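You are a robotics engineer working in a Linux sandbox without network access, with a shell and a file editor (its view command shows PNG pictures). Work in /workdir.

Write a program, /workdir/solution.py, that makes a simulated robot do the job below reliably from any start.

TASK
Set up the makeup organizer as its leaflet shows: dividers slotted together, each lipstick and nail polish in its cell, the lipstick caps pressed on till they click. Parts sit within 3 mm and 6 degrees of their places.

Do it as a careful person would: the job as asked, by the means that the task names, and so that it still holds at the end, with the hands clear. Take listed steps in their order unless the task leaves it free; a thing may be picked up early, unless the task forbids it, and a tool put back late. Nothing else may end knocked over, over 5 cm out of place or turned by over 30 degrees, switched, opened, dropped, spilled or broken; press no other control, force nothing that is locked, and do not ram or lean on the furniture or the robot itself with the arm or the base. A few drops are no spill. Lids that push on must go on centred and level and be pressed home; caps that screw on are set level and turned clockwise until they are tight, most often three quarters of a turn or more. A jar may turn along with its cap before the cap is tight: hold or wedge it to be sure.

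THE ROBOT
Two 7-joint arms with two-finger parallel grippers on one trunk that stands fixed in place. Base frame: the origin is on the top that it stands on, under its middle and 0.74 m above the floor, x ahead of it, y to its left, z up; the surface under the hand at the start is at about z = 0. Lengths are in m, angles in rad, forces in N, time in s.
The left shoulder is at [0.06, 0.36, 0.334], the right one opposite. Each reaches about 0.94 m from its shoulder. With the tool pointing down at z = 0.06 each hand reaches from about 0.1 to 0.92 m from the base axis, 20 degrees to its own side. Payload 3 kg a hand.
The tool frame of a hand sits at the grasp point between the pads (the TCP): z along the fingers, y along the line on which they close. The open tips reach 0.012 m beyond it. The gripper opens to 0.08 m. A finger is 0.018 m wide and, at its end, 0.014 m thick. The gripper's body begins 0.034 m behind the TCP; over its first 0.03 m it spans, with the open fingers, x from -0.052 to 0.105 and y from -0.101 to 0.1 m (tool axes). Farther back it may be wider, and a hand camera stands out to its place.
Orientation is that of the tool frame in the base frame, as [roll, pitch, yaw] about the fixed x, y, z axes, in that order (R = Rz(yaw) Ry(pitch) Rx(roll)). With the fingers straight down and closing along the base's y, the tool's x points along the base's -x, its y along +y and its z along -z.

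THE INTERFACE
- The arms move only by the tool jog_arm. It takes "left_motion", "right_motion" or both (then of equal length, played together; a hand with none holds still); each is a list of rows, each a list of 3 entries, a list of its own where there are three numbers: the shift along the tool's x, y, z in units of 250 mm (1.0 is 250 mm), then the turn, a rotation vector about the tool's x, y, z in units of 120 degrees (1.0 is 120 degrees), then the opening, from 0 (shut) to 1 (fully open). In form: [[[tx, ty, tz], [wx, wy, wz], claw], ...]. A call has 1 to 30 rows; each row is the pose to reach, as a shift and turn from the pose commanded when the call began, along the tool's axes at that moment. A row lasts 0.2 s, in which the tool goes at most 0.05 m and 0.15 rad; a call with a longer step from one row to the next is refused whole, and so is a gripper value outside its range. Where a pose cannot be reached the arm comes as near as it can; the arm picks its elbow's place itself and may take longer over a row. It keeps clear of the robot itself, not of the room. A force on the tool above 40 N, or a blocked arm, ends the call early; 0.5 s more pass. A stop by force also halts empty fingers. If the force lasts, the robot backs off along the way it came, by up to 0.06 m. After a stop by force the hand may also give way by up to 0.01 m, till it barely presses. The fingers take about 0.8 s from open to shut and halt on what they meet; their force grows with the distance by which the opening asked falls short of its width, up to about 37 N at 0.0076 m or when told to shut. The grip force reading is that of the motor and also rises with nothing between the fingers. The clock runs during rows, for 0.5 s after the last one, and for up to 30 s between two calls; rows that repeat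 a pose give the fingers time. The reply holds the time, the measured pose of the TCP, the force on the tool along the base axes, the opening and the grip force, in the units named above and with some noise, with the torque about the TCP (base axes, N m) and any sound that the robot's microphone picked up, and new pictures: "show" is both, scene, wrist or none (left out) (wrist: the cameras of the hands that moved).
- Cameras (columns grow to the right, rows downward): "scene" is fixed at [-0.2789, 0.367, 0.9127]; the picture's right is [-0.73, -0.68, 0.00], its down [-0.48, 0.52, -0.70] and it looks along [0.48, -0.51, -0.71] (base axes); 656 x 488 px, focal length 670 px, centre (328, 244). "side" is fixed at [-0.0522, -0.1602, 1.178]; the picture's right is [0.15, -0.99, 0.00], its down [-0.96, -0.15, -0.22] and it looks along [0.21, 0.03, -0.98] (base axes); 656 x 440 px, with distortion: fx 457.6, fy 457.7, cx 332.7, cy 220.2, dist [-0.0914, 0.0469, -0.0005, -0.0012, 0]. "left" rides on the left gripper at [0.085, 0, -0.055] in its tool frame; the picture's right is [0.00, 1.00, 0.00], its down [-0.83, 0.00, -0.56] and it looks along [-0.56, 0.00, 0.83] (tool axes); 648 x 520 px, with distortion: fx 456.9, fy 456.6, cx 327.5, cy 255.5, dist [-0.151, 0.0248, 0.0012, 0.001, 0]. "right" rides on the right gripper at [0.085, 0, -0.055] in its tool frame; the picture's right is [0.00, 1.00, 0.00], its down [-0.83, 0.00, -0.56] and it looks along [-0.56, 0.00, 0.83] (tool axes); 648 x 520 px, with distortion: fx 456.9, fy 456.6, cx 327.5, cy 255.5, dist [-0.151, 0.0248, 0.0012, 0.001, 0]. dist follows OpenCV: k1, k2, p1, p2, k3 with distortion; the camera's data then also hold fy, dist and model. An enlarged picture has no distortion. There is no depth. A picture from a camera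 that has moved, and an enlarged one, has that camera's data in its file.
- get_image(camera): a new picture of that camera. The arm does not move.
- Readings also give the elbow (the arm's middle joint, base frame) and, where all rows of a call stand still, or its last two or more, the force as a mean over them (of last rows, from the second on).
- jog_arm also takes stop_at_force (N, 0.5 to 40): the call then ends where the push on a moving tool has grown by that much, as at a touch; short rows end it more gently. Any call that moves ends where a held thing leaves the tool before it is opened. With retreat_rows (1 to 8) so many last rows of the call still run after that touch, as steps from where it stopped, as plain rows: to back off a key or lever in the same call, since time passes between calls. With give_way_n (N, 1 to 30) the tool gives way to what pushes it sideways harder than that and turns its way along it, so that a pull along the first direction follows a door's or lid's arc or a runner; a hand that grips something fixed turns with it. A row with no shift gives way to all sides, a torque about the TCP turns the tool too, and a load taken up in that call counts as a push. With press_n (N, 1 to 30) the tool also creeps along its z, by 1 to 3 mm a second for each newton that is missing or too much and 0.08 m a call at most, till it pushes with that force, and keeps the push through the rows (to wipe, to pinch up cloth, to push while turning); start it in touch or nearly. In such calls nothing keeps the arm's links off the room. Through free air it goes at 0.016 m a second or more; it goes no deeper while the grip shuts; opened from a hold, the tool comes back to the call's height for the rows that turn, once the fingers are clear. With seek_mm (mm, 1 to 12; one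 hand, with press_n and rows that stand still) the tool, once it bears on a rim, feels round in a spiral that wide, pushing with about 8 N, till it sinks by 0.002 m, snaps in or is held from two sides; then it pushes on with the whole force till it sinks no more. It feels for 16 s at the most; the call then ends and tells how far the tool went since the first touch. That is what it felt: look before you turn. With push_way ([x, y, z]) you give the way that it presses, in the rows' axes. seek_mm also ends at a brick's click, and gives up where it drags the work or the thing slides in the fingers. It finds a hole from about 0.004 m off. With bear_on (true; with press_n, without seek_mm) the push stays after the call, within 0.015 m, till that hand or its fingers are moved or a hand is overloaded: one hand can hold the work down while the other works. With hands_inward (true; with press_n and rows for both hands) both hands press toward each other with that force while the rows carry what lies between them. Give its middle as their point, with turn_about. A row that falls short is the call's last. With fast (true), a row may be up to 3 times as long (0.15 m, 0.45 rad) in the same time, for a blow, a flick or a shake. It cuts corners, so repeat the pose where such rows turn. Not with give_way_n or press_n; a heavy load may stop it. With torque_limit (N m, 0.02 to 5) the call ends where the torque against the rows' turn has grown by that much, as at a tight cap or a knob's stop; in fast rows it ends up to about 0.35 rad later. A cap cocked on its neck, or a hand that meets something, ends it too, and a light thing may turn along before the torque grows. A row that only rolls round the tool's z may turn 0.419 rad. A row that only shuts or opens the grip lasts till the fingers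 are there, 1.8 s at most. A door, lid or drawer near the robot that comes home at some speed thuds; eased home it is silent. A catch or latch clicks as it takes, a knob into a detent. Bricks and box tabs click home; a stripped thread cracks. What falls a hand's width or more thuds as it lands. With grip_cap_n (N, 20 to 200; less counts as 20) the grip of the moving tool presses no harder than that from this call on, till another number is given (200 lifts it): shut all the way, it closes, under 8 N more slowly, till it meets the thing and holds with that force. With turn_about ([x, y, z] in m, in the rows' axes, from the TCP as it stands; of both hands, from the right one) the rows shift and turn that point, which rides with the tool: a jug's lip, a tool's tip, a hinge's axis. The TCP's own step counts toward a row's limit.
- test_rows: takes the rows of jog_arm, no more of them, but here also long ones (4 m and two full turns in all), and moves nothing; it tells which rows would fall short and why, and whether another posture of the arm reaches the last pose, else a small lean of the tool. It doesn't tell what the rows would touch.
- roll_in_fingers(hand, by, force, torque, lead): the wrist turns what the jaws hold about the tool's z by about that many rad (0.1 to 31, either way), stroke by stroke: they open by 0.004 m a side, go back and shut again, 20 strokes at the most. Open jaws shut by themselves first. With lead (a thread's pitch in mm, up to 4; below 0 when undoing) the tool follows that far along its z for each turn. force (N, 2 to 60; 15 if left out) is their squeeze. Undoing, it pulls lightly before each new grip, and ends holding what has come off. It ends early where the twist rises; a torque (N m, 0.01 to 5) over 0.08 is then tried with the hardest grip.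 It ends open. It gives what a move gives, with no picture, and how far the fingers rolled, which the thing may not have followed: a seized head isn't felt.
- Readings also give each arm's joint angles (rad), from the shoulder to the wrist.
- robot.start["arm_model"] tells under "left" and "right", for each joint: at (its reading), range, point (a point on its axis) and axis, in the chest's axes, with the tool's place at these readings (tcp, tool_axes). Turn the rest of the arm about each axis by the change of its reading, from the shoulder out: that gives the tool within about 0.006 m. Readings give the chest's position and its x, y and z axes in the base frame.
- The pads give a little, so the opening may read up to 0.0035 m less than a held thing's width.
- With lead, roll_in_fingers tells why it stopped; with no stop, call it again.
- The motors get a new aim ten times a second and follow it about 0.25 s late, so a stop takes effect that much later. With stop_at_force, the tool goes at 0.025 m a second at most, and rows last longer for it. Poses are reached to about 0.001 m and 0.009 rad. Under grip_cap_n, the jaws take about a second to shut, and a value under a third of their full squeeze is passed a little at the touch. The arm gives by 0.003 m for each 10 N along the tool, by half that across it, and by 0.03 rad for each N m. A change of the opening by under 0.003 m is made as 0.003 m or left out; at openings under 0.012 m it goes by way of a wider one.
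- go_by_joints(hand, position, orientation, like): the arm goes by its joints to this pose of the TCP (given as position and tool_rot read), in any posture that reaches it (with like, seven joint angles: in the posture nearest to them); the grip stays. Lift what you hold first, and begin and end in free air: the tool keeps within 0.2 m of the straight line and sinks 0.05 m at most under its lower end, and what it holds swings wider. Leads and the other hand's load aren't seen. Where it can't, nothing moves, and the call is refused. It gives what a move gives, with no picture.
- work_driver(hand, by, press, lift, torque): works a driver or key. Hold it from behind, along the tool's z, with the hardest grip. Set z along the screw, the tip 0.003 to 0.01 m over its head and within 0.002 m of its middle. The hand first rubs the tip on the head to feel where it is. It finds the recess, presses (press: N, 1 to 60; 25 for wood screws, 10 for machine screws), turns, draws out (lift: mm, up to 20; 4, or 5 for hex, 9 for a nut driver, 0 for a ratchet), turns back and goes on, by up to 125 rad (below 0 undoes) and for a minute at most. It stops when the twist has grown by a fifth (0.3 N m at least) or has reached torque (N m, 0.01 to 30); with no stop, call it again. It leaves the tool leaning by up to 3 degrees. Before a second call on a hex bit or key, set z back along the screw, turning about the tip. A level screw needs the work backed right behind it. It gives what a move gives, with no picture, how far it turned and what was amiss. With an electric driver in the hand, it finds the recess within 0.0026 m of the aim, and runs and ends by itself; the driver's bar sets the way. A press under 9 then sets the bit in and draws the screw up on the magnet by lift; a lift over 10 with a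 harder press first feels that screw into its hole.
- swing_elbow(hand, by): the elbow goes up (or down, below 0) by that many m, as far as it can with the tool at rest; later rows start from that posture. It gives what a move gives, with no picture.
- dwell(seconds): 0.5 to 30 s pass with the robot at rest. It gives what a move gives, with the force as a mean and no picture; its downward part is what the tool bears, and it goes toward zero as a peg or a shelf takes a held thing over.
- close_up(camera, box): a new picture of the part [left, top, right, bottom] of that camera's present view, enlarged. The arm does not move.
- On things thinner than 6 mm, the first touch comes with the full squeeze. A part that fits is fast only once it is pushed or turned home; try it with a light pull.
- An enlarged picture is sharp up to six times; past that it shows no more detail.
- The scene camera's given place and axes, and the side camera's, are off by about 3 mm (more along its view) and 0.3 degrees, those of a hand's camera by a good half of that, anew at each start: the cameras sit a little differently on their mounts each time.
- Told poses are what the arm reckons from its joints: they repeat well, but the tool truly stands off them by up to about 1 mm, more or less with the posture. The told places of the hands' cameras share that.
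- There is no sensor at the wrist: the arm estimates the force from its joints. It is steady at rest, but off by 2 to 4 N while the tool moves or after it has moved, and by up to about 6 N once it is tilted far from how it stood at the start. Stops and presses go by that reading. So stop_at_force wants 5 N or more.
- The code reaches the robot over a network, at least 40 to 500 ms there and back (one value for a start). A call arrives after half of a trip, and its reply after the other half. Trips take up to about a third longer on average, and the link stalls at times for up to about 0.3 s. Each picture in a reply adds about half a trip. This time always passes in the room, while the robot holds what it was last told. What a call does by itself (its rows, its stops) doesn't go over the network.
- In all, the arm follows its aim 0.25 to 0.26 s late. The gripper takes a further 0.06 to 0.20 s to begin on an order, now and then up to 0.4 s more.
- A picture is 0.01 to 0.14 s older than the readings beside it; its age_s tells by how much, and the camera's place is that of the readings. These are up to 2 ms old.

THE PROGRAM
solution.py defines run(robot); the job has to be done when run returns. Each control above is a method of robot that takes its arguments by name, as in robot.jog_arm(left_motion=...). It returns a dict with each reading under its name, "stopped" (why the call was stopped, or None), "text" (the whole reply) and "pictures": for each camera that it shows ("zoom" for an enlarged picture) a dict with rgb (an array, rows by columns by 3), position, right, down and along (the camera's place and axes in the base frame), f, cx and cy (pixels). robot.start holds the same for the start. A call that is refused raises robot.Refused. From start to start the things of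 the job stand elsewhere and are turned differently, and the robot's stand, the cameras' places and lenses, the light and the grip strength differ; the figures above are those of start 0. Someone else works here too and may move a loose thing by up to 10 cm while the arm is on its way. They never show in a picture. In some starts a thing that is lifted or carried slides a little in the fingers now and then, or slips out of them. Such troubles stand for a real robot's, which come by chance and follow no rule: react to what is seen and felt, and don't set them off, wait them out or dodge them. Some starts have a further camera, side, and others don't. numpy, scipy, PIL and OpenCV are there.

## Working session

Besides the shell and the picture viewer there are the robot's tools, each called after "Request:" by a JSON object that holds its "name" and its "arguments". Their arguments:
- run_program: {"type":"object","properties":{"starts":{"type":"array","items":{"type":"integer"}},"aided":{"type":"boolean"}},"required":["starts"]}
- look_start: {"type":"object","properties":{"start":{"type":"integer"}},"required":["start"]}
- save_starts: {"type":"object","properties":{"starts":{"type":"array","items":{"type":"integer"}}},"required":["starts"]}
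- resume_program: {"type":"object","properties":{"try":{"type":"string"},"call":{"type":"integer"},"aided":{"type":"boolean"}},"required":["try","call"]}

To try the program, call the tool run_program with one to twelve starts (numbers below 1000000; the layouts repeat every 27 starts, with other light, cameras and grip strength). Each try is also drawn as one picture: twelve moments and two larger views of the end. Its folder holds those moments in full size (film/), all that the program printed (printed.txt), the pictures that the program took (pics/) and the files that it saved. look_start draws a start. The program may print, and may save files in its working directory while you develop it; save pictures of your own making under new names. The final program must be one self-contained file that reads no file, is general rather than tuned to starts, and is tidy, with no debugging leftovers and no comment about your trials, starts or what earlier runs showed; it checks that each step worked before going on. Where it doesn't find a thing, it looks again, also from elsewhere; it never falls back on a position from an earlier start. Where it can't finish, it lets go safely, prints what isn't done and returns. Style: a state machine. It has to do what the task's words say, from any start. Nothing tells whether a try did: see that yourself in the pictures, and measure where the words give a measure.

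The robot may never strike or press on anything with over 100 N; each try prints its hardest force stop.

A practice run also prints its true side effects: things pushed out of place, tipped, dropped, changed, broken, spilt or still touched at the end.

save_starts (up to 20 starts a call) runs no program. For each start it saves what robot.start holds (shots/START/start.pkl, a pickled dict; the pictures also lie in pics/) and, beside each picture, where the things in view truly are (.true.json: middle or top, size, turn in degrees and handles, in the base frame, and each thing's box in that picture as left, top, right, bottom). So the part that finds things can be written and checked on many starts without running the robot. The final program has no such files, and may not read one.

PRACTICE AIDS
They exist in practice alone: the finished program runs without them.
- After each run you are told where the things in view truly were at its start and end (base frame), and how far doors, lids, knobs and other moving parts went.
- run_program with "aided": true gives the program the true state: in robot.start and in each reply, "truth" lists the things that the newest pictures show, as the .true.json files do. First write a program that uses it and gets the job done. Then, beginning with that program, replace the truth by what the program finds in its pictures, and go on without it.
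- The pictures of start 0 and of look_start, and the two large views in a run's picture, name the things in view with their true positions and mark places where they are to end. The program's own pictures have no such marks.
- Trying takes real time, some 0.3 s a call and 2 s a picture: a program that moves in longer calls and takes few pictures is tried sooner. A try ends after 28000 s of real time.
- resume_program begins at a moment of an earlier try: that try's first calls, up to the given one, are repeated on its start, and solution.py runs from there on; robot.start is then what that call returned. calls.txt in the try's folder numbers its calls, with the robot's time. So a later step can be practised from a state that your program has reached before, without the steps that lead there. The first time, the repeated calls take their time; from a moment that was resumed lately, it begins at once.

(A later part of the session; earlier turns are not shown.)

```bash
cd /workdir/dev; ls -la . src; cat src/a_geom.py; cat build.sh
```

```text
.:
total 136
drwxr-xr-x 3 agent agent  4096 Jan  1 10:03 .
drwxr-xr-x 9 agent agent  4096 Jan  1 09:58 ..
-rw-r--r-- 1 agent agent 63660 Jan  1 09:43 allt.pkl
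-rw-r--r-- 1 agent agent  2251 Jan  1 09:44 base0.py
-rwxr-xr-x 1 agent agent   113 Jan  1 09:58 build.sh
-rw-r--r-- 1 agent agent  1749 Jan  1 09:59 dbg.py
-rw-r--r-- 1 agent agent  2574 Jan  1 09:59 exp1.py
-rw-r--r-- 1 agent agent  4301 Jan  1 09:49 kin0.py
-rw-r--r-- 1 agent agent   884 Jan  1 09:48 km.py
-rw-r--r-- 1 agent agent   306 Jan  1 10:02 load.py
-rw-r--r-- 1 agent agent   788 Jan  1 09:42 mont.py
drwxr-xr-x 2 agent agent  4096 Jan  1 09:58 src
-rw-r--r-- 1 agent agent  1688 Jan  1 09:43 stats.py
-rw-r--r-- 1 agent agent   890 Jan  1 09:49 t1.py
-rw-r--r-- 1 agent agent  1092 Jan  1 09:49 t2.py
-rw-r--r-- 1 agent agent  1414 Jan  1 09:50 t3.py
-rw-r--r-- 1 agent agent  1475 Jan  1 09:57 t4.py
-rw-r--r-- 1 agent agent   683 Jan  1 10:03 t5.py

src:
total 40
drwxr-xr-x 2 agent agent  4096 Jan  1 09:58 .
drwxr-xr-x 3 agent agent  4096 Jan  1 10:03 ..
-rw-r--r-- 1 agent agent  2574 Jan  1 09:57 a_geom.py
-rw-r--r-- 1 agent agent 16620 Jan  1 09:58 b_arm.py
-rw-r--r-- 1 agent agent  4677 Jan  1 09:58 c_drive.py
"""Set up the makeup organizer: dividers, lipsticks, caps, nail polishes.

Lengths are in metres and angles in radians. A pose is a 4 x 4 matrix in the base frame.
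"""
import itertools
import math

import cv2
import numpy as np
from scipy.spatial.transform import Rotation

MM = 0.001
DEG = math.pi / 180
X, Y, Z = 0, 1, 2


class Setback(Exception):
    """A step did not work; the job looks again and decides anew."""


# ---------------------------------------------------------------- geometry

def rot(axis, angle):
    """Rotation matrices about a coordinate axis, for one angle or an array of them."""
    angle = np.asarray(angle, float)
    cos, sin = np.cos(angle), np.sin(angle)
    i, j = (axis + 1) % 3, (axis + 2) % 3
    matrix = np.zeros(angle.shape + (3, 3))
    matrix[..., axis, axis] = 1
    matrix[..., i, i] = matrix[..., j, j] = cos
    matrix[..., j, i], matrix[..., i, j] = sin, -sin
    return matrix


def make_pose(position=(0, 0, 0), rotation=np.eye(3)):
    pose = np.eye(4)
    pose[:3, :3], pose[:3, 3] = rotation, position
    return pose


def shift(x=0.0, y=0.0, z=0.0):
    return make_pose((x, y, z))


def turn(axis, angle):
    return make_pose(rotation=rot(axis, angle))


def inverse(pose):
    return make_pose(-pose[:3, :3].T @ pose[:3, 3], pose[:3, :3].T)


def apply(pose, points):
    return np.asarray(points, float) @ pose[:3, :3].T + pose[:3, 3]


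def twist_pose(twist):
    """The pose for a shift and a rotation vector, given as six numbers."""
    return make_pose(twist[:3], Rotation.from_rotvec(twist[3:]).as_matrix())


def twist_between(start, end):
    """The shift and rotation vector from one pose to another, in the axes of the first."""
    step = inverse(start) @ end
    return np.concatenate([step[:3, 3], Rotation.from_matrix(step[:3, :3]).as_rotvec()])


def line_between(start, end, step=0.02):
    """Poses along a straight move, without its start."""
    twist = twist_between(start, end)
    count = max(1, math.ceil(max(norm(twist[:3]), 0.1 * norm(twist[3:])) / step))
    return [start @ twist_pose(twist * k / count) for k in range(1, count + 1)]


def norm(vector):
    return np.linalg.norm(vector, axis=-1)


def unit(vector):
    vector = np.asarray(vector, float)
    return vector / np.maximum(norm(vector), 1e-12)[..., None]


def wrap(angle, period=2 * math.pi):
    return (angle + period / 2) % period - period / 2


def heading(vector):
    return math.atan2(vector[Y], vector[X])


def flat_distance(pose, other):
    return norm(pose[:2, 3] - other[:2, 3])


TOOL_DOWN = turn(Y, math.pi)
#!/bin/bash
# build.sh files...
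cd /workdir/dev; cat "$@" > ../solution.py; python3 -m py_compile ../solution.py
```

```bash
cd /workdir/dev; cat src/b_arm.py
```

```text
# ---------------------------------------------------------------- the arms and what they may hit

UPPER_ARM = np.array([0.0825, 0, 0.316])
FOREARM = np.array([-0.0825, 0, 0.384])
WRIST_TO_TOOL = np.array([-0.088, 0, 0.207])
PARKED = np.array([-0.8, -0.3, 0.0, 2.35, 0.0, 1.09, -0.3])
READY = np.array([0.2, -0.35, 0.0, 2.4, 0.0, 1.09, 0.0])

# Balls that cover the right arm: link, centre in that link's frame, radius. The left arm mirrors it.
BALLS = np.array([
    (0, 0, 0, -0.30, 0.075), (0, -0.07, 0, -0.29, 0.08), (0, 0, 0, -0.24, 0.068), (0, 0, 0, -0.18, 0.06),
    (0, 0, 0, -0.12, 0.06), (1, 0, -0.08, 0, 0.06), (1, 0, -0.03, 0, 0.062), (1, 0, -0.025, -0.07, 0.06),
    (2, 0, 0.03, 0, 0.062), (2, 0, 0.08, 0, 0.06), (2, 0, 0.025, 0.07, 0.06), (2, 0, 0, 0.12, 0.06),
    (2, 0, 0, 0.17, 0.06), (3, 0, 0, 0.216, 0.06), (3, 0.03, 0.015, 0.265, 0.055),
    (3, 0.0825, 0.06, 0.316, 0.055), (3, 0.0825, 0.02, 0.316, 0.055), (4, 0, -0.02, 0, 0.055),
    (4, 0, -0.06, 0, 0.055), (4, -0.06, -0.01, 0.05, 0.055), (4, -0.0825, 0, 0.1, 0.06),
    (5, 0, 0, -0.22, 0.06), (5, 0, 0.04, -0.175, 0.05), (5, 0, 0.078, -0.125, 0.036),
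    (5, 0, 0.088, -0.07, 0.036), (5, 0, 0.075, 0, 0.055), (6, 0, 0, 0, 0.052), (6, -0.085, 0, 0.01, 0.048),
    (6, -0.085, 0, -0.035, 0.05), (7, 0, 0, -0.135, 0.048), (7, 0, 0.075, -0.088, 0.03),
    (7, 0, -0.075, -0.088, 0.03), (7, 0, 0, -0.08, 0.035), (7, 0, 0.078, -0.058, 0.027),
    (7, 0, -0.078, -0.058, 0.027), (7, 0.087, 0, -0.058, 0.025)])
BALL_LINK, BALL_CENTRE, BALL_RADIUS = BALLS[:, 0].astype(int), BALLS[:, 1:4], BALLS[:, 4]
OWN_PAIRS = np.array([(i, j) for i, j in itertools.combinations(range(len(BALLS)), 2)
                      if (BALL_LINK[i] <= 1 and BALL_LINK[j] >= 5) or (BALL_LINK[i] <= 3 and BALL_LINK[j] >= 6)
                      or (BALL_LINK[i] == 5 and BALL_CENTRE[i, Z] < -0.1 and BALL_CENTRE[j, Z] > -0.1
                          and BALL_LINK[j] == 7)])
TRUNK = np.array([(0.015 - 0.225 * z, 0, z, 0.025) for z in np.arange(0.1, 0.76, 0.03)]
                 + [(x, 0, 0.08, 0.032) for x in (-0.09, -0.05, -0.01, 0.035)] + [(0, 0, 0.025, 0.05)]
                 + [(-0.14, y, 0.82, 0.07) for y in (-0.05, 0, 0.05)])
WORK_LOW, WORK_HIGH = np.array([-0.45, -0.85]), np.array([0.73, 0.9])
ABOVE_THINGS = 0.085
ARM_MARGIN = 0.012
FULL_OPENING = 0.08


def hand_boxes(opening):
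    """The lowest and highest corners of boxes that cover a hand, in its tool frame."""
    half = opening / 2
    return np.array([
        [(-0.032, -0.102, -0.125), (0.032, 0.102, -0.034)],
        [(-0.045, -0.045, -0.21), (0.045, 0.045, -0.1)],
        [(0.03, -0.018, -0.085), (0.106, 0.018, -0.036)],
        [(-0.009, half, -0.008), (0.009, half + 0.0145, 0.012)],
        [(-0.009, -half - 0.0145, -0.008), (0.009, -half, 0.012)],
        [(-0.0105, half, -0.034), (0.0105, half + 0.026, -0.008)],
        [(-0.0105, -half - 0.026, -0.034), (0.0105, -half, -0.008)]])


def box_corners(boxes):
    picks = np.array(list(itertools.product((0, 1), repeat=3)))
    return boxes[:, picks, np.arange(3)].reshape(-1, 3)


def box_gap(boxes, pose, balls):
    """The least distance between boxes that ride on a pose and balls (x, y, z, radius)."""
    local = (balls[:, :3] - pose[:3, 3]) @ pose[:3, :3]
    near = ((local > boxes[:, 0].min(0) - 0.04 - balls[:, 3:]) & (local < boxes[:, 1].max(0) + 0.04 + balls[:, 3:])).all(1)
    if not near.any():
        return 0.04
    local = local[near, None]
    beyond = np.maximum(boxes[:, 0] - local, local - boxes[:, 1])
    distance = norm(np.maximum(beyond, 0)) + np.minimum(beyond.max(-1), 0)
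    return min(0.04, (distance - balls[near, 3:]).min())


class Arm:
    """One arm's kinematics, and what it was last told."""

    def __init__(self, name, start):
        model = start["arm_model"][name]
        self.name = name
        self.shoulder = np.array(start["chest position"]) + model["point"][0]
        self.mirror = np.array([1.0, np.sign(model["axis"][0][Z]), 1.0])
        self.limits = np.array(model["range"])
        self.joints = self.pose = self.aim = self.force = self.gap = None
        self.opening = FULL_OPENING
        self.load = None
        self.mount_error = np.eye(4)

    def read(self, reply):
        name = self.name
        self.joints = np.array(reply[name + "_joint angles"])
        self.pose = make_pose(reply[name + "_position"],
                              Rotation.from_euler("xyz", reply[name + "_tool_rot"]).as_matrix())
        self.force = np.array(reply[name + "_ft_force"])
        self.gap = reply[name + "_finger_gap"]

    @staticmethod
    def chain(joints):
        """Origins and axes of the links of a right arm, about its shoulder."""
        axes = [np.broadcast_to(np.eye(3), joints.shape[:-1] + (3, 3))]
        for k in range(7):
            axes.append(axes[-1] @ rot(Y if k % 2 else Z, joints[..., k]))
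        elbow = axes[3] @ UPPER_ARM
        wrist = elbow + axes[4] @ FOREARM
        return [0 * elbow] * 4 + [elbow, wrist, wrist, wrist + axes[6] @ WRIST_TO_TOOL], axes

    def to_chain(self, pose):
        return (pose[:3, 3] - self.shoulder) * self.mirror, pose[:3, :3] * np.outer(self.mirror, self.mirror)

    def tool_at(self, joints):
        origins, axes = self.chain(joints)
        return make_pose(origins[7] * self.mirror + self.shoulder, axes[7] * np.outer(self.mirror, self.mirror))

    def ball_centres(self, joints):
        origins, axes = self.chain(joints)
        origins, axes = np.stack(origins, -2)[..., BALL_LINK, :], np.stack(axes, -3)[..., BALL_LINK, :, :]
        return (origins + (axes @ BALL_CENTRE[:, :, None])[..., 0]) * self.mirror + self.shoulder

    def balls(self, joints=None):
        return np.column_stack([self.ball_centres(self.joints if joints is None else joints), BALL_RADIUS])

    def joint_room(self, joints):
        return np.minimum(joints - self.limits[:, 0], self.limits[:, 1] - joints).min(-1)

    def postures(self, pose):
        """The joint angles that reach a pose, for a sweep of the last joint."""
        position, rotation = self.to_chain(pose)
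        q7 = np.arange(self.limits[6, 0], self.limits[6, 1], 0.04)
        hand = rotation @ rot(Z, -q7)
        wrist = position - hand @ WRIST_TO_TOOL
        upper, fore = norm(UPPER_ARM), norm(FOREARM)
        bend = (norm(wrist) ** 2 - upper ** 2 - fore ** 2) / (2 * upper * fore)
        q4 = (np.arccos(np.clip(bend, -1, 1)) + math.atan2(UPPER_ARM[X], UPPER_ARM[Z])
              - math.atan2(FOREARM[X], FOREARM[Z]))
        in_forearm = rot(Y, -q4) @ UPPER_ARM + FOREARM
        in_hand = np.einsum("nji,nj->ni", hand, wrist)
        sine = -in_hand[:, Y] / in_forearm[:, X]
        valid = (abs(bend) < 1) & (abs(sine) < 1)
        hand, q4, q7, in_forearm, in_hand, sine = (a[valid] for a in (hand, q4, q7, in_forearm, in_hand, sine))
        found = []
        for q5 in (np.arcsin(sine), wrap(math.pi - np.arcsin(sine))):
            q6 = wrap(np.arctan2(in_forearm[:, X] * np.cos(q5), in_forearm[:, Z])
                      - np.arctan2(in_hand[:, X], in_hand[:, Z]))
            axes = hand @ rot(Y, -q6) @ rot(Z, -q5) @ rot(Y, -q4)
            q1 = np.arctan2(axes[:, Y, Z], axes[:, X, Z])
            q2 = np.arccos(np.clip(axes[:, Z, Z], -1, 1))
            q3 = np.arctan2(axes[:, Z, Y], -axes[:, Z, X])
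            found.append(np.column_stack([q1, q2, q3, q4, q5, q6, q7]))
            found.append(np.column_stack([wrap(q1 + math.pi), -q2, wrap(q3 + math.pi), q4, q5, q6, q7]))
        found = np.concatenate(found)
        return found[self.joint_room(found) > 0]

    def follow(self, joints, pose):
        """The least change of these postures that brings the tool to a nearby pose, and which got there."""
        position, rotation = self.to_chain(pose)
        for _ in range(4):
            origins, axes = self.chain(joints)
            error = np.hstack([position - origins[7],
                               Rotation.from_matrix(rotation @ axes[7].transpose(0, 2, 1)).as_rotvec()])
            lines = np.stack([axes[k + 1][..., Y if k % 2 else Z] for k in range(7)], 1)
            levers = origins[7][:, None] - np.stack(origins[1:], 1)
            jacobian = np.concatenate([np.cross(lines, levers), lines], 2)
            normal = jacobian.transpose(0, 2, 1) @ jacobian + 1e-5 * np.eye(6)
            joints = joints + (jacobian @ np.linalg.solve(normal, error[..., None]))[..., 0]
        return joints, norm(error) < 0.002

    def strain(self, joints):
        """How awkward postures are: twisted, stretched or near the end of a joint's range."""
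        return (0.4 * abs(joints[..., 2]) + 0.4 * abs(joints[..., 4]) + 0.08 * abs(joints[..., 6] + 0.4)
                + 6 * np.maximum(0.25 - self.joint_room(joints), 0) + 1.5 * np.maximum(1.2 - joints[..., 3], 0))


class Room:
    """Distances between the robot and everything else."""

    def __init__(self, arms):
        self.arms = arms
        self.things = []
        self.leaflet = None

    def other(self, arm):
        return next(a for a in self.arms if a is not arm)

    def clutter(self, but=()):
        """The surfaces of all things that are not in a hand, as balls."""
        held = [arm.load for arm in self.arms]
        found = [thing.balls() for thing in self.things if thing not in but and thing not in held]
        return np.concatenate(found + [np.array([[0, 0, -1.0, 0]])])

    def fixtures(self):
        """The trunk, the arms' feet and the leaflet, as balls with a margin."""
        found = [TRUNK] + [arm.balls()[BALL_LINK == 0] for arm in self.arms]
        if self.leaflet is not None:
            found.append(self.leaflet.balls())
        return np.concatenate(found) + (0, 0, 0, 0.006)

    @staticmethod
    def hand_gap(pose, opening, balls):
        """The least distance of a hand from the balls, the table and the edge of the work space."""
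        boxes = hand_boxes(opening)
        corners = apply(pose, box_corners(boxes))
        return min(box_gap(boxes, pose, balls), corners[:, Z].min() + 0.002,
                   (corners[:, :2] - WORK_LOW).min(), (WORK_HIGH - corners[:, :2]).min())

    def arm_gap(self, arm, joints, other_joints=None):
        """For each posture, the least distance of the links from the robot itself and from the room."""
        centres = arm.ball_centres(joints)
        first, second = OWN_PAIRS.T
        gaps = [norm(centres[:, first] - centres[:, second]) - BALL_RADIUS[first] - BALL_RADIUS[second]]
        centres, radii = centres[:, BALL_LINK >= 2], BALL_RADIUS[BALL_LINK >= 2]
        links = BALL_LINK[BALL_LINK >= 2] < 7
        balls = np.concatenate([TRUNK, self.other(arm).balls(other_joints)])
        flat = centres.reshape(-1, 3)
        squares = (flat ** 2).sum(1)[:, None] + (balls[:, :3] ** 2).sum(1) - 2 * flat @ balls[:, :3].T
        gaps.append((np.sqrt(np.maximum(squares, 0)) - balls[:, 3]).min(1).reshape(len(joints), -1) - radii - 0.008)
        gaps.append(centres[:, links, Z] - radii[links] - ABOVE_THINGS + 0.015)
        gaps.append(np.minimum(centres[..., :2] - WORK_LOW, WORK_HIGH - centres[..., :2]).min(-1) - radii + 0.015)
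        if self.leaflet is not None:
            gaps.append(self.leaflet.distance(centres[:, links]) - radii[links] - 0.005)
        return np.concatenate(gaps, 1).min(1)

    def best_posture(self, arm, poses, other_joints=PARKED, shun=()):
        """The easiest way for an arm to run straight through the poses: (cost, first joints) or None.

        The last pose is the tightest, so the search begins there and works back.
        """
        joints = arm.postures(poses[-1])
        cost = arm.strain(joints)
        order = np.argsort(cost)[arm.joint_room(joints[np.argsort(cost)]) > 0.04]
        if not len(order):
            return None
        joints, cost = joints[order], cost[order]
        gap = self.arm_gap(arm, joints, other_joints)
        keep = np.flatnonzero(gap > ARM_MARGIN)
        keep = keep[::max(1, len(keep) // 24)]
        joints, cost, gap = joints[keep], cost[keep], gap[keep]
        for later, earlier in zip(poses[:0:-1], poses[-2::-1]):
            for pose in line_between(later, earlier, 0.04):
                if not len(joints):
                    return None
                moved, arrived = arm.follow(joints, pose)
                gap = np.minimum(gap, self.arm_gap(arm, moved, other_joints))
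                keep = (arrived & (gap > ARM_MARGIN) & (arm.joint_room(moved) > 0.03)
                        & (abs(moved - joints).max(1) < 0.6))
                joints, cost, gap = moved[keep], np.maximum(cost, arm.strain(moved))[keep], gap[keep]
        cost = cost + 40 * np.maximum(0.04 - gap, 0)
        for name, bad in shun:
            if name == arm.name and len(joints):
                cost[abs(joints - bad).max(1) < 0.25] = np.inf
        if not np.isfinite(cost).any():
            return None
        return cost.min(), joints[cost.argmin()]

    def leg_is_clear(self, arm, start, end):
        """Whether the arm can go between two postures with all joints turning evenly."""
        count = max(3, math.ceil(abs(end - start).max() / 0.05))
        joints = np.linspace(start, end, count)
        gaps = self.arm_gap(arm, joints)
        if gaps.min() < min(ARM_MARGIN + 0.005, gaps[0], gaps[-1]) - 0.002:
            return False
        poses = [arm.tool_at(q) for q in joints]
        places = np.array([pose[:3, 3] for pose in poses])
        if (norm(places - np.linspace(places[0], places[-1], count)).max() > 0.16
                or places[:, Z].min() < min(places[0, Z], places[-1, Z]) - 0.035):
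            return False
        balls = np.concatenate([self.clutter(), self.fixtures()])
        gaps = []
        for pose in poses:
            gap = self.hand_gap(pose, max(arm.opening, arm.gap), balls)
            if arm.load is not None:
                gap = min(gap, arm.load.gap_to(pose @ arm.load.in_hand, balls))
            gaps.append(gap)
        return min(gaps) > min(0.02, gaps[0], gaps[-1]) - 0.002

    def route(self, arm, goal):
        """Postures that lead from where the arm is to the goal, or None."""
        start = arm.joints
        if self.leg_is_clear(arm, start, goal):
            return [goal]
        ends = [[start], [goal]]
        for chain in ends:
            for rise in (0.05, 0.1, 0.15):
                raised, arrived = arm.follow(chain[-1][None], shift(z=rise / 2) @ arm.tool_at(chain[-1]))
                if not (arrived[0] and arm.joint_room(raised[0]) > 0.02
                        and self.leg_is_clear(arm, chain[-1], raised[0])):
                    break
                chain.append(raised[0])
        trees = [[(q, k - 1) for k, q in enumerate(chain)] for chain in ends]
        random = np.random.default_rng(0)
        for attempt in range(400):
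            for tree, facing in (trees, trees[::-1]):
                tip = tree[-1][0]
                nearest = min(range(len(facing)), key=lambda k: norm(facing[k][0] - tip))
                if self.leg_is_clear(arm, tip, facing[nearest][0]):
                    halves = [self.branch(tree, len(tree) - 1), self.branch(facing, nearest)]
                    if tree is trees[1]:
                        halves.reverse()
                    return self.shorten(arm, halves[0][::-1] + halves[1])
            middle = READY if attempt % 2 else start + (goal - start) * random.random()
            sample = np.clip(middle + random.normal(0, min(0.02 * attempt, 0.7), 7),
                             arm.limits[:, 0] + 0.1, arm.limits[:, 1] - 0.1)
            for tree in trees:
                nearest = min(range(len(tree)), key=lambda k: norm(tree[k][0] - sample))
                step = sample - tree[nearest][0]
                for reach in (1.2, 0.4):
                    new = tree[nearest][0] + step * min(1, reach / max(norm(step), 1e-6))
                    if (arm.tool_at(new)[Z, 3] > 0.15 and self.arm_gap(arm, new[None])[0] > ARM_MARGIN + 0.01
                            and self.leg_is_clear(arm, tree[nearest][0], new)):
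                        tree.append((new, nearest))
                        break
        return None

    @staticmethod
    def branch(tree, index):
        found = []
        while index >= 0:
            joints, index = tree[index]
            found.append(joints)
        return found

    def shorten(self, arm, path):
        kept, index = [], 0
        while index < len(path) - 1:
            index = next((k for k in range(len(path) - 1, index + 1, -1)
                          if self.leg_is_clear(arm, path[index], path[k])), index + 1)
            kept.append(path[index])
        return kept
```

```bash
cd /workdir/dev; cat src/c_drive.py; cat dbg.py; cat exp1.py; cat load.py; cat mont.py; cat kin0.py
```

```text
# ---------------------------------------------------------------- moving and taking pictures

CAMERA_MOUNT = make_pose((0.085, 0, -0.055), np.array([[0, -0.8285, -0.56], [1, 0, 0], [0, -0.56, 0.8285]]))
ROW_SHIFT, ROW_TURN, MOST_ROWS = 0.25, 120 * DEG, 30


class Driver:
    """The robot's controls, in terms of poses."""

    def __init__(self, robot):
        self.robot = robot
        self.arms = [Arm(name, robot.start) for name in ("left", "right")]
        self.room = Room(self.arms)
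        self.shunned = []
        self.reply = None
        self.take(robot.start)
        for arm in self.arms:
            arm.aim = arm.pose

    def take(self, reply):
        self.reply = reply
        for arm in self.arms:
            arm.read(reply)

    @staticmethod
    def rows(arm, twists):
        return [[(twist[:3] / ROW_SHIFT).tolist(), (twist[3:] / ROW_TURN).tolist(), arm.opening / FULL_OPENING]
                for twist in twists]

    def jog(self, arm, goal, step=0.03, pause=0, **options):
        """Move straight to a pose, so far in each row. Tells whether the hand arrived."""
        twist = twist_between(arm.aim, goal)
        count = max(1, math.ceil(max(norm(twist[:3]) / step, norm(twist[3:]) / 0.12)))
        if count + pause > MOST_ROWS:
            return (self.jog(arm, arm.aim @ twist_pose(twist / 2), step, **options)
                    and self.jog(arm, goal, step, pause, **options))
        twists = [twist * min(k / count, 1) for k in range(1, count + pause + 1)]
        self.take(self.robot.jog_arm(**{arm.name + "_motion": self.rows(arm, twists)}, **options))
        miss = twist_between(goal, arm.pose)
        arrived = not self.reply["stopped"] and norm(miss[:3]) < 6 * MM and norm(miss[3:]) < 2.5 * DEG
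        arm.aim = goal if arrived else arm.pose
        return arrived

    def trim(self, arm, goal, within=0.3 * MM):
        """Work off what the measured pose lacks of a goal that the hand has nearly reached."""
        for _ in range(3):
            miss = twist_between(arm.pose, goal)
            if norm(miss[:3]) < within and norm(miss[3:]) < 0.25 * DEG:
                break
            self.jog(arm, arm.aim @ twist_pose(0.8 * miss), pause=1)
            arm.aim = goal

    def set_opening(self, arm, opening, **options):
        arm.opening = float(np.clip(opening, 0, FULL_OPENING))
        self.jog(arm, arm.aim, pause=2, **options)

    def can_jog(self, arm, goal):
        rows = self.rows(arm, [twist_between(arm.aim, pose) for pose in line_between(arm.aim, goal)])
        return "fall short" not in self.robot.test_rows(**{arm.name + "_motion": rows})["text"]

    def travel(self, arm, joints):
        """Go through free air to a posture."""
        for _ in range(3):
            if abs(arm.joints - joints).max() < 0.004:
                return
            route = self.room.route(arm, joints)
            if route is None:
                break
            for posture in route:
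                if not self.go_by_joints(arm, posture):
                    break
            else:
                return
        self.shunned.append((arm.name, joints))
        raise Setback("the %s arm found no way" % arm.name)

    def go_by_joints(self, arm, joints):
        pose = arm.tool_at(joints)
        try:
            self.take(self.robot.go_by_joints(
                hand=arm.name, position=pose[:3, 3].tolist(), like=joints.tolist(),
                orientation=Rotation.from_matrix(pose[:3, :3]).as_euler("xyz").tolist()))
        except self.robot.Refused:
            return False
        arrived = not self.reply["stopped"] and norm(arm.pose[:3, 3] - pose[:3, 3]) < 5 * MM
        arm.aim = pose if arrived else arm.pose
        return arrived and abs(arm.joints - joints).max() < 0.3

    def park(self, arm):
        if abs(arm.joints - PARKED).max() > 0.15:
            self.travel(arm, PARKED)

    def bring(self, arm, joints):
        """Get the other arm out of the way, then go to a posture."""
        self.park(self.room.other(arm))
        self.travel(arm, joints)

    def picture(self, arm, box=None):
        if box is None:
            data = self.robot.get_image(camera=arm.name)["pictures"][arm.name]
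        else:
            data = self.robot.close_up(camera=arm.name, box=[int(v) for v in box])["pictures"]["zoom"]
        return View(data, arm)


def viewing_pose(point, distance, yaw, pitch):
    """The tool pose at which the hand's camera looks at a point; at 34 degrees of pitch it looks straight down."""
    rotation = (turn(Z, yaw) @ TOOL_DOWN @ turn(Y, pitch) @ CAMERA_MOUNT)[:3, :3]
    return make_pose(point, rotation) @ shift(z=-distance) @ inverse(CAMERA_MOUNT)


# ---- dev only
import pickle, time as _time, os
np.set_printoptions(precision=3, suppress=True, linewidth=200)
def short(r): return ' | '.join(l for l in r['text'].split('\n') if not l.startswith(('left_','right_','chest','time','left joints','right joints','truth')))
class Spy:
    """wraps the robot, logs and saves"""
    def __init__(s, robot):
        s.r=robot; s.start=robot.start; s.Refused=robot.Refused; s.n=0; s.last=robot.start; s.truth=robot.start.get('truth'); s.verbose=False; s.tag=''
    def __getattr__(s, name):
        def f(**kw):
            try: r=getattr(s.r,name)(**kw)
            except s.Refused as e:
                print('  REFUSED',name,e); raise
            s.n+=1
            if r.get('truth'): s.truth=r['truth']
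            if 'time' in r:
                s.last=r
                h=kw.get('hand') or ('left' if 'left_motion' in kw else 'right')
                extra=short(r)
                if s.verbose or extra or r['stopped']:
                    print('  #%d %.1f %s %s p%s F%s T%s gap %.4f gf %.0f %s'%(s.n,r['time'],name[:3],h[0],r[h+'_position'],r[h+'_ft_force'],r[h+'_wrist_torque'],r[h+'_finger_gap'],r[h+'_grasp_force'],extra))
            elif name=='test_rows' and 'short' in r['text']: print('  test',r['text'])
            for c,p in r.get('pictures',{}).items():
                d={k:v for k,v in p.items() if k!='rgb'}
                d['png']=cv2.imencode('.png',p['rgb'][:,:,::-1])[1]
                d['camera']=kw.get('camera');d['truth']=r.get('truth');d['tag']=s.tag
                d['state']={k:v for k,v in s.last.items() if k.startswith(('left_','right_'))}
                d['n']=s.n
                pickle.dump(d,open('p%04d.pkl'%s.n,'wb'))
            return r
        return f
class View:
    def __init__(s,data,arm): s.data=data
class Wedge:
    def distance(s,c): return np.maximum(c[...,2]-0.27,np.maximum((0.47-c[...,0])*0.85+c[...,2]*0.5,abs(c[...,1])-0.4))
    def balls(s): return np.array([(0.47+0.55*t,y,0.83*t,0.01) for t in np.arange(0,0.31,0.02) for y in np.arange(-0.4,0.36,0.02)])
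def look(d,point,dist,pitches=(34,24,44,10),yaws=range(0,360,30),arms=None):
    best=None;fx=np.concatenate([d.room.fixtures(),d.room.clutter()])
    for arm in arms or d.arms:
        for k,pitch in enumerate(pitches):
            for yaw in yaws:
                T=viewing_pose(point,dist,yaw*DEG,pitch*DEG)
                if d.room.hand_gap(T,0.08,fx)<0.02: continue
                b=d.room.best_posture(arm,[T])
                if b:
                    c=b[0]+0.25*k+0.1*abs(b[1]-arm.joints).max()
                    if best is None or c<best[0]: best=(c,arm,b[1],yaw,pitch)
    if not best: print('no look',point)
    if best:
        d.bring(best[1],best[2]); d.picture(best[1]); return best[1]
def run(robot):
    robot=Spy(robot);d=Driver(robot);d.room.leaflet=Wedge()
    for a in d.arms: d.jog(a,shift(z=max(0,0.35-a.pose[2,3]))@a.pose)
    L,R=d.arms
    robot.tag='survey'
    for p in ((0.35,0.18),(0.15,-0.08),(0.45,-0.1)): look(d,(*p,0),0.46,arms=[L])
    for p in ((0.3,-0.33),(0.23,-0.55),(0.52,-0.5)): look(d,(*p,0),0.46,arms=[R])

    T={}
    for t in robot.start['truth']: T.setdefault(t['name'],[]).append(t)
    tray=T['makeup organizer'][0];c=tray['centre'][:2]
    for arm in (R,L):
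        robot.tag='tray'
        for k in range(4): look(d,(*c,0.03),0.24,pitches=(0,10,20),yaws=[tray['yaw']+90*k+o for o in (0,-20,20)],arms=[arm])
        if look(d,(*c,0.03),0.22,pitches=(34,),yaws=[tray['yaw']+90,tray['yaw']-90],arms=[arm]):
            robot.tag='fingers'
            d.picture(arm,(0,280,300,520));d.picture(arm,(348,280,648,520))
            d.set_opening(arm,0.03);d.set_opening(arm,0.03);d.picture(arm,(174,280,474,520))
            d.set_opening(arm,0.08)
    robot.tag='rack'
    t=T['short divider'][0]
    look(d,(*t['centre'][:2],0.03),0.17,pitches=(0,10,20),yaws=[t['yaw'],t['yaw']+180],arms=[L])
    look(d,(*t['centre'][:2],0.03),0.2,pitches=(0,10,20),yaws=[t['yaw']+90,t['yaw']-90],arms=[L])
    robot.tag='thing'
    for n,ts in T.items():
        if 'lip' in n or 'nail' in n:
            for t in ts[:2]:
                a=look(d,t['centre'],0.18,pitches=(0,15,30,45))
                if a and ('red' in n or 'cap' in n): d.picture(a,(216,170,432,343))
    a=look(d,(0.55,-0.05,0.08),0.42,pitches=(0,))
import pickle,glob,cv2,numpy as np
def loadrun(d,tag=None):
    out=[]
    for f in sorted(glob.glob(d+'/p[0-9]*.pkl')):
        p=pickle.load(open(f,'rb'))
        if tag and p['tag'] not in tag: continue
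        p['rgb']=cv2.imdecode(p['png'],1)[:,:,::-1].copy();p['file']=f;out.append(p)
    return out
import sys,cv2,numpy as np
def mont(files,out,cols=3,scale=1.0,labels=None):
    ims=[cv2.imread(f) if isinstance(f,str) else f for f in files]
    ims=[cv2.resize(i,None,fx=scale,fy=scale,interpolation=cv2.INTER_AREA if scale<1 else cv2.INTER_CUBIC) for i in ims]
    H=max(i.shape[0] for i in ims);W=max(i.shape[1] for i in ims)
    rows=(len(ims)+cols-1)//cols
    M=np.zeros((rows*H,cols*W,3),np.uint8)
    for k,i in enumerate(ims):
        r,c=divmod(k,cols)
        M[r*H:r*H+i.shape[0],c*W:c*W+i.shape[1]]=i
        l=labels[k] if labels else (files[k][-32:] if isinstance(files[k],str) else str(k))
        cv2.putText(M,l,(c*W+4,r*H+14),0,0.45,(0,255,255),1)
    cv2.imwrite(out,M)
if __name__=='__main__':
    mont(sys.argv[4:],sys.argv[1],int(sys.argv[2]),float(sys.argv[3]))
import numpy as np
def rot(axis,a):
    a=np.asarray(a,float); c,s=np.cos(a),np.sin(a); R=np.zeros(a.shape+(3,3))
    i,j=(axis+1)%3,(axis+2)%3
    R[...,axis,axis]=1;R[...,i,i]=c;R[...,j,j]=c;R[...,j,i]=s;R[...,i,j]=-s
    return R
UPPER=np.array([0.0825,0,0.316]);FORE=np.array([-0.0825,0,0.384]);HAND=np.array([-0.088,0,0.207])
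SPH=[(0,(0,0,-0.27),0.085),(0,(-0.07,0,-0.28),0.08),(0,(0,0,-0.19),0.062),(0,(0,0,-0.12),0.06),
 (1,(0,-0.08,0),0.06),(1,(0,-0.03,0),0.062),(1,(0,-0.025,-0.07),0.06),
 (2,(0,0.03,0),0.062),(2,(0,0.08,0),0.06),(2,(0,0.025,0.07),0.06),(2,(0,0,0.12),0.06),(2,(0,0,0.17),0.06),
 (3,(0,0,0.216),0.06),(3,(0.03,0.015,0.265),0.055),(3,(0.0825,0.06,0.316),0.055),(3,(0.0825,0.02,0.316),0.055),
 (4,(0,-0.02,0),0.055),(4,(0,-0.06,0),0.055),(4,(-0.06,-0.01,0.05),0.055),(4,(-0.0825,0,0.1),0.06),
 (5,(0,0,-0.22),0.06),(5,(0,0.04,-0.175),0.05),(5,(0,0.078,-0.125),0.036),(5,(0,0.088,-0.07),0.036),(5,(0,0.075,0),0.055),
 (6,(0,0,0),0.052),(6,(-0.085,0,0.01),0.048),(6,(-0.085,0,-0.035),0.05),
 (7,(0,0,-0.135),0.048),(7,(0,0.072,-0.088),0.03),(7,(0,-0.072,-0.088),0.03),(7,(0,0,-0.085),0.035),(7,(0,0.075,-0.06),0.027),(7,(0,-0.075,-0.06),0.027),(7,(0.085,0,-0.06),0.025)]
class Arm:
    def __init__(s,shoulder,sign,rng):
        s.S=np.array(shoulder,float);s.sign=np.array(sign,float);s.rng=np.sort(np.array(rng)*s.sign[:,None],axis=1)
    def frames(s,q):
        q=np.asarray(q);F=[np.broadcast_to(np.eye(3),q.shape[:-1]+(3,3))]
        for i in range(7):F.append(F[-1]@rot(1 if i%2 else 2,q[...,i]))
        S=np.broadcast_to(s.S,q.shape[:-1]+(3,));E=S+F[3]@UPPER;W=E+F[4]@FORE;T=W+F[6]@HAND
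        return [S,S,S,S,E,W,W,T],F
    def spheres(s,q):
        O,F=s.frames(q)
        return np.stack([O[l]+F[l]@np.array(c) for l,c,r in SPH],-2)
    def ik(s,p,R,q7=None):
        if q7 is None:q7=np.arange(s.rng[6,0],s.rng[6,1],0.04)
        F6=R@rot(2,-q7);v=p-F6@HAND-s.S
        lu,lf=np.linalg.norm(UPPER),np.linalg.norm(FORE)
        c=((v*v).sum(-1)-lu*lu-lf*lf)/(2*lu*lf)
        q4=np.arccos(np.clip(c,-1,1))+np.arctan2(UPPER[0],UPPER[2])-np.arctan2(FORE[0],FORE[2])
        v4=rot(1,-q4)@UPPER+FORE;v6=np.einsum('nji,nj->ni',F6,v)
        s5=-v6[:,1]/v4[:,0];ok=(abs(c)<1)&(abs(s5)<1);out=[]
        F6,q4,v4,v6,s5,q7=F6[ok],q4[ok],v4[ok],v6[ok],s5[ok],q7[ok]
        wrap=lambda a:(a+np.pi)%(2*np.pi)-np.pi
        for q5 in (np.arcsin(s5),wrap(np.pi-np.arcsin(s5))):
            q6=wrap(np.arctan2(v4[:,0]*np.cos(q5),v4[:,2])-np.arctan2(v6[:,0],v6[:,2]))
            F3=F6@rot(1,-q6)@rot(2,-q5)@rot(1,-q4)
            q2=np.arccos(np.clip(F3[:,2,2],-1,1));q1=np.arctan2(F3[:,1,2],F3[:,0,2]);q3=np.arctan2(F3[:,2,1],-F3[:,2,0])
            out+=[np.stack([q1,q2,q3,q4,q5,q6,q7],1),np.stack([wrap(q1+np.pi),-q2,wrap(q3+np.pi),q4,q5,q6,q7],1)]
        Q=np.concatenate(out)
        return Q[((Q>s.rng[:,0])&(Q<s.rng[:,1])).all(1)]
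RNG=[[-2.86234, 2.86234], [-1.72788, 1.72788], [-2.86234, 2.86234], [0.10472, 3.03687], [-2.86234, 2.86234], [-0.57596, 3.12414], [-3.64774, 2.07694]]
ARMS={'left':Arm([0.06,0.36,0.334],[-1,1,-1,1,-1,1,-1],RNG),'right':Arm([0.06,-0.36,0.334],[1]*7,RNG)}
def project(pic,P):
    P=np.asarray(P,float);d=P-pic['position'];z=d@pic['along'];x=d@pic['right']/z;y=d@pic['down']/z
    if 'dist' in pic:
        k1,k2,p1,p2,k3=pic['dist'];r2=x*x+y*y;k=1+k1*r2+k2*r2*r2+k3*r2**3
        x,y=x*k+2*p1*x*y+p2*(r2+2*x*x),y*k+p1*(r2+2*y*y)+2*p2*x*y
    return np.stack([pic['cx']+pic['f']*x,pic['cy']+pic.get('fy',pic['f'])*y],-1),z
def rays(pic,uv):
    import cv2
    uv=np.asarray(uv,float).reshape(-1,1,2)
    K=np.array([[pic['f'],0,pic['cx']],[0,pic.get('fy',pic['f']),pic['cy']],[0,0,1]])
    n=cv2.undistortPointsIter(uv,K,np.array(pic.get('dist',np.zeros(5))),None,None,(3,30,1e-9)).reshape(-1,2)
    return pic['along']+n[:,:1]*pic['right']+n[:,1:]*pic['down']
def hit(pic,uv,val,axis=2):
    d=rays(pic,uv);t=(val-pic['position'][axis])/d[:,axis]
    return pic['position']+d*t[:,None]
def rectify(pic,origin,ex,ey,xr,yr,res):
    import cv2
    X,Y=np.meshgrid(np.arange(xr[0],xr[1],res),np.arange(yr[0],yr[1],res))
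    P=np.array(origin)+X[...,None]*np.array(ex)+Y[...,None]*np.array(ey)
    uv,z=project(pic,P);uv[z<0.02]=-100
    return cv2.remap(pic['rgb'][:,:,::-1].copy(),uv[...,0].astype('f'),uv[...,1].astype('f'),cv2.INTER_CUBIC)
```

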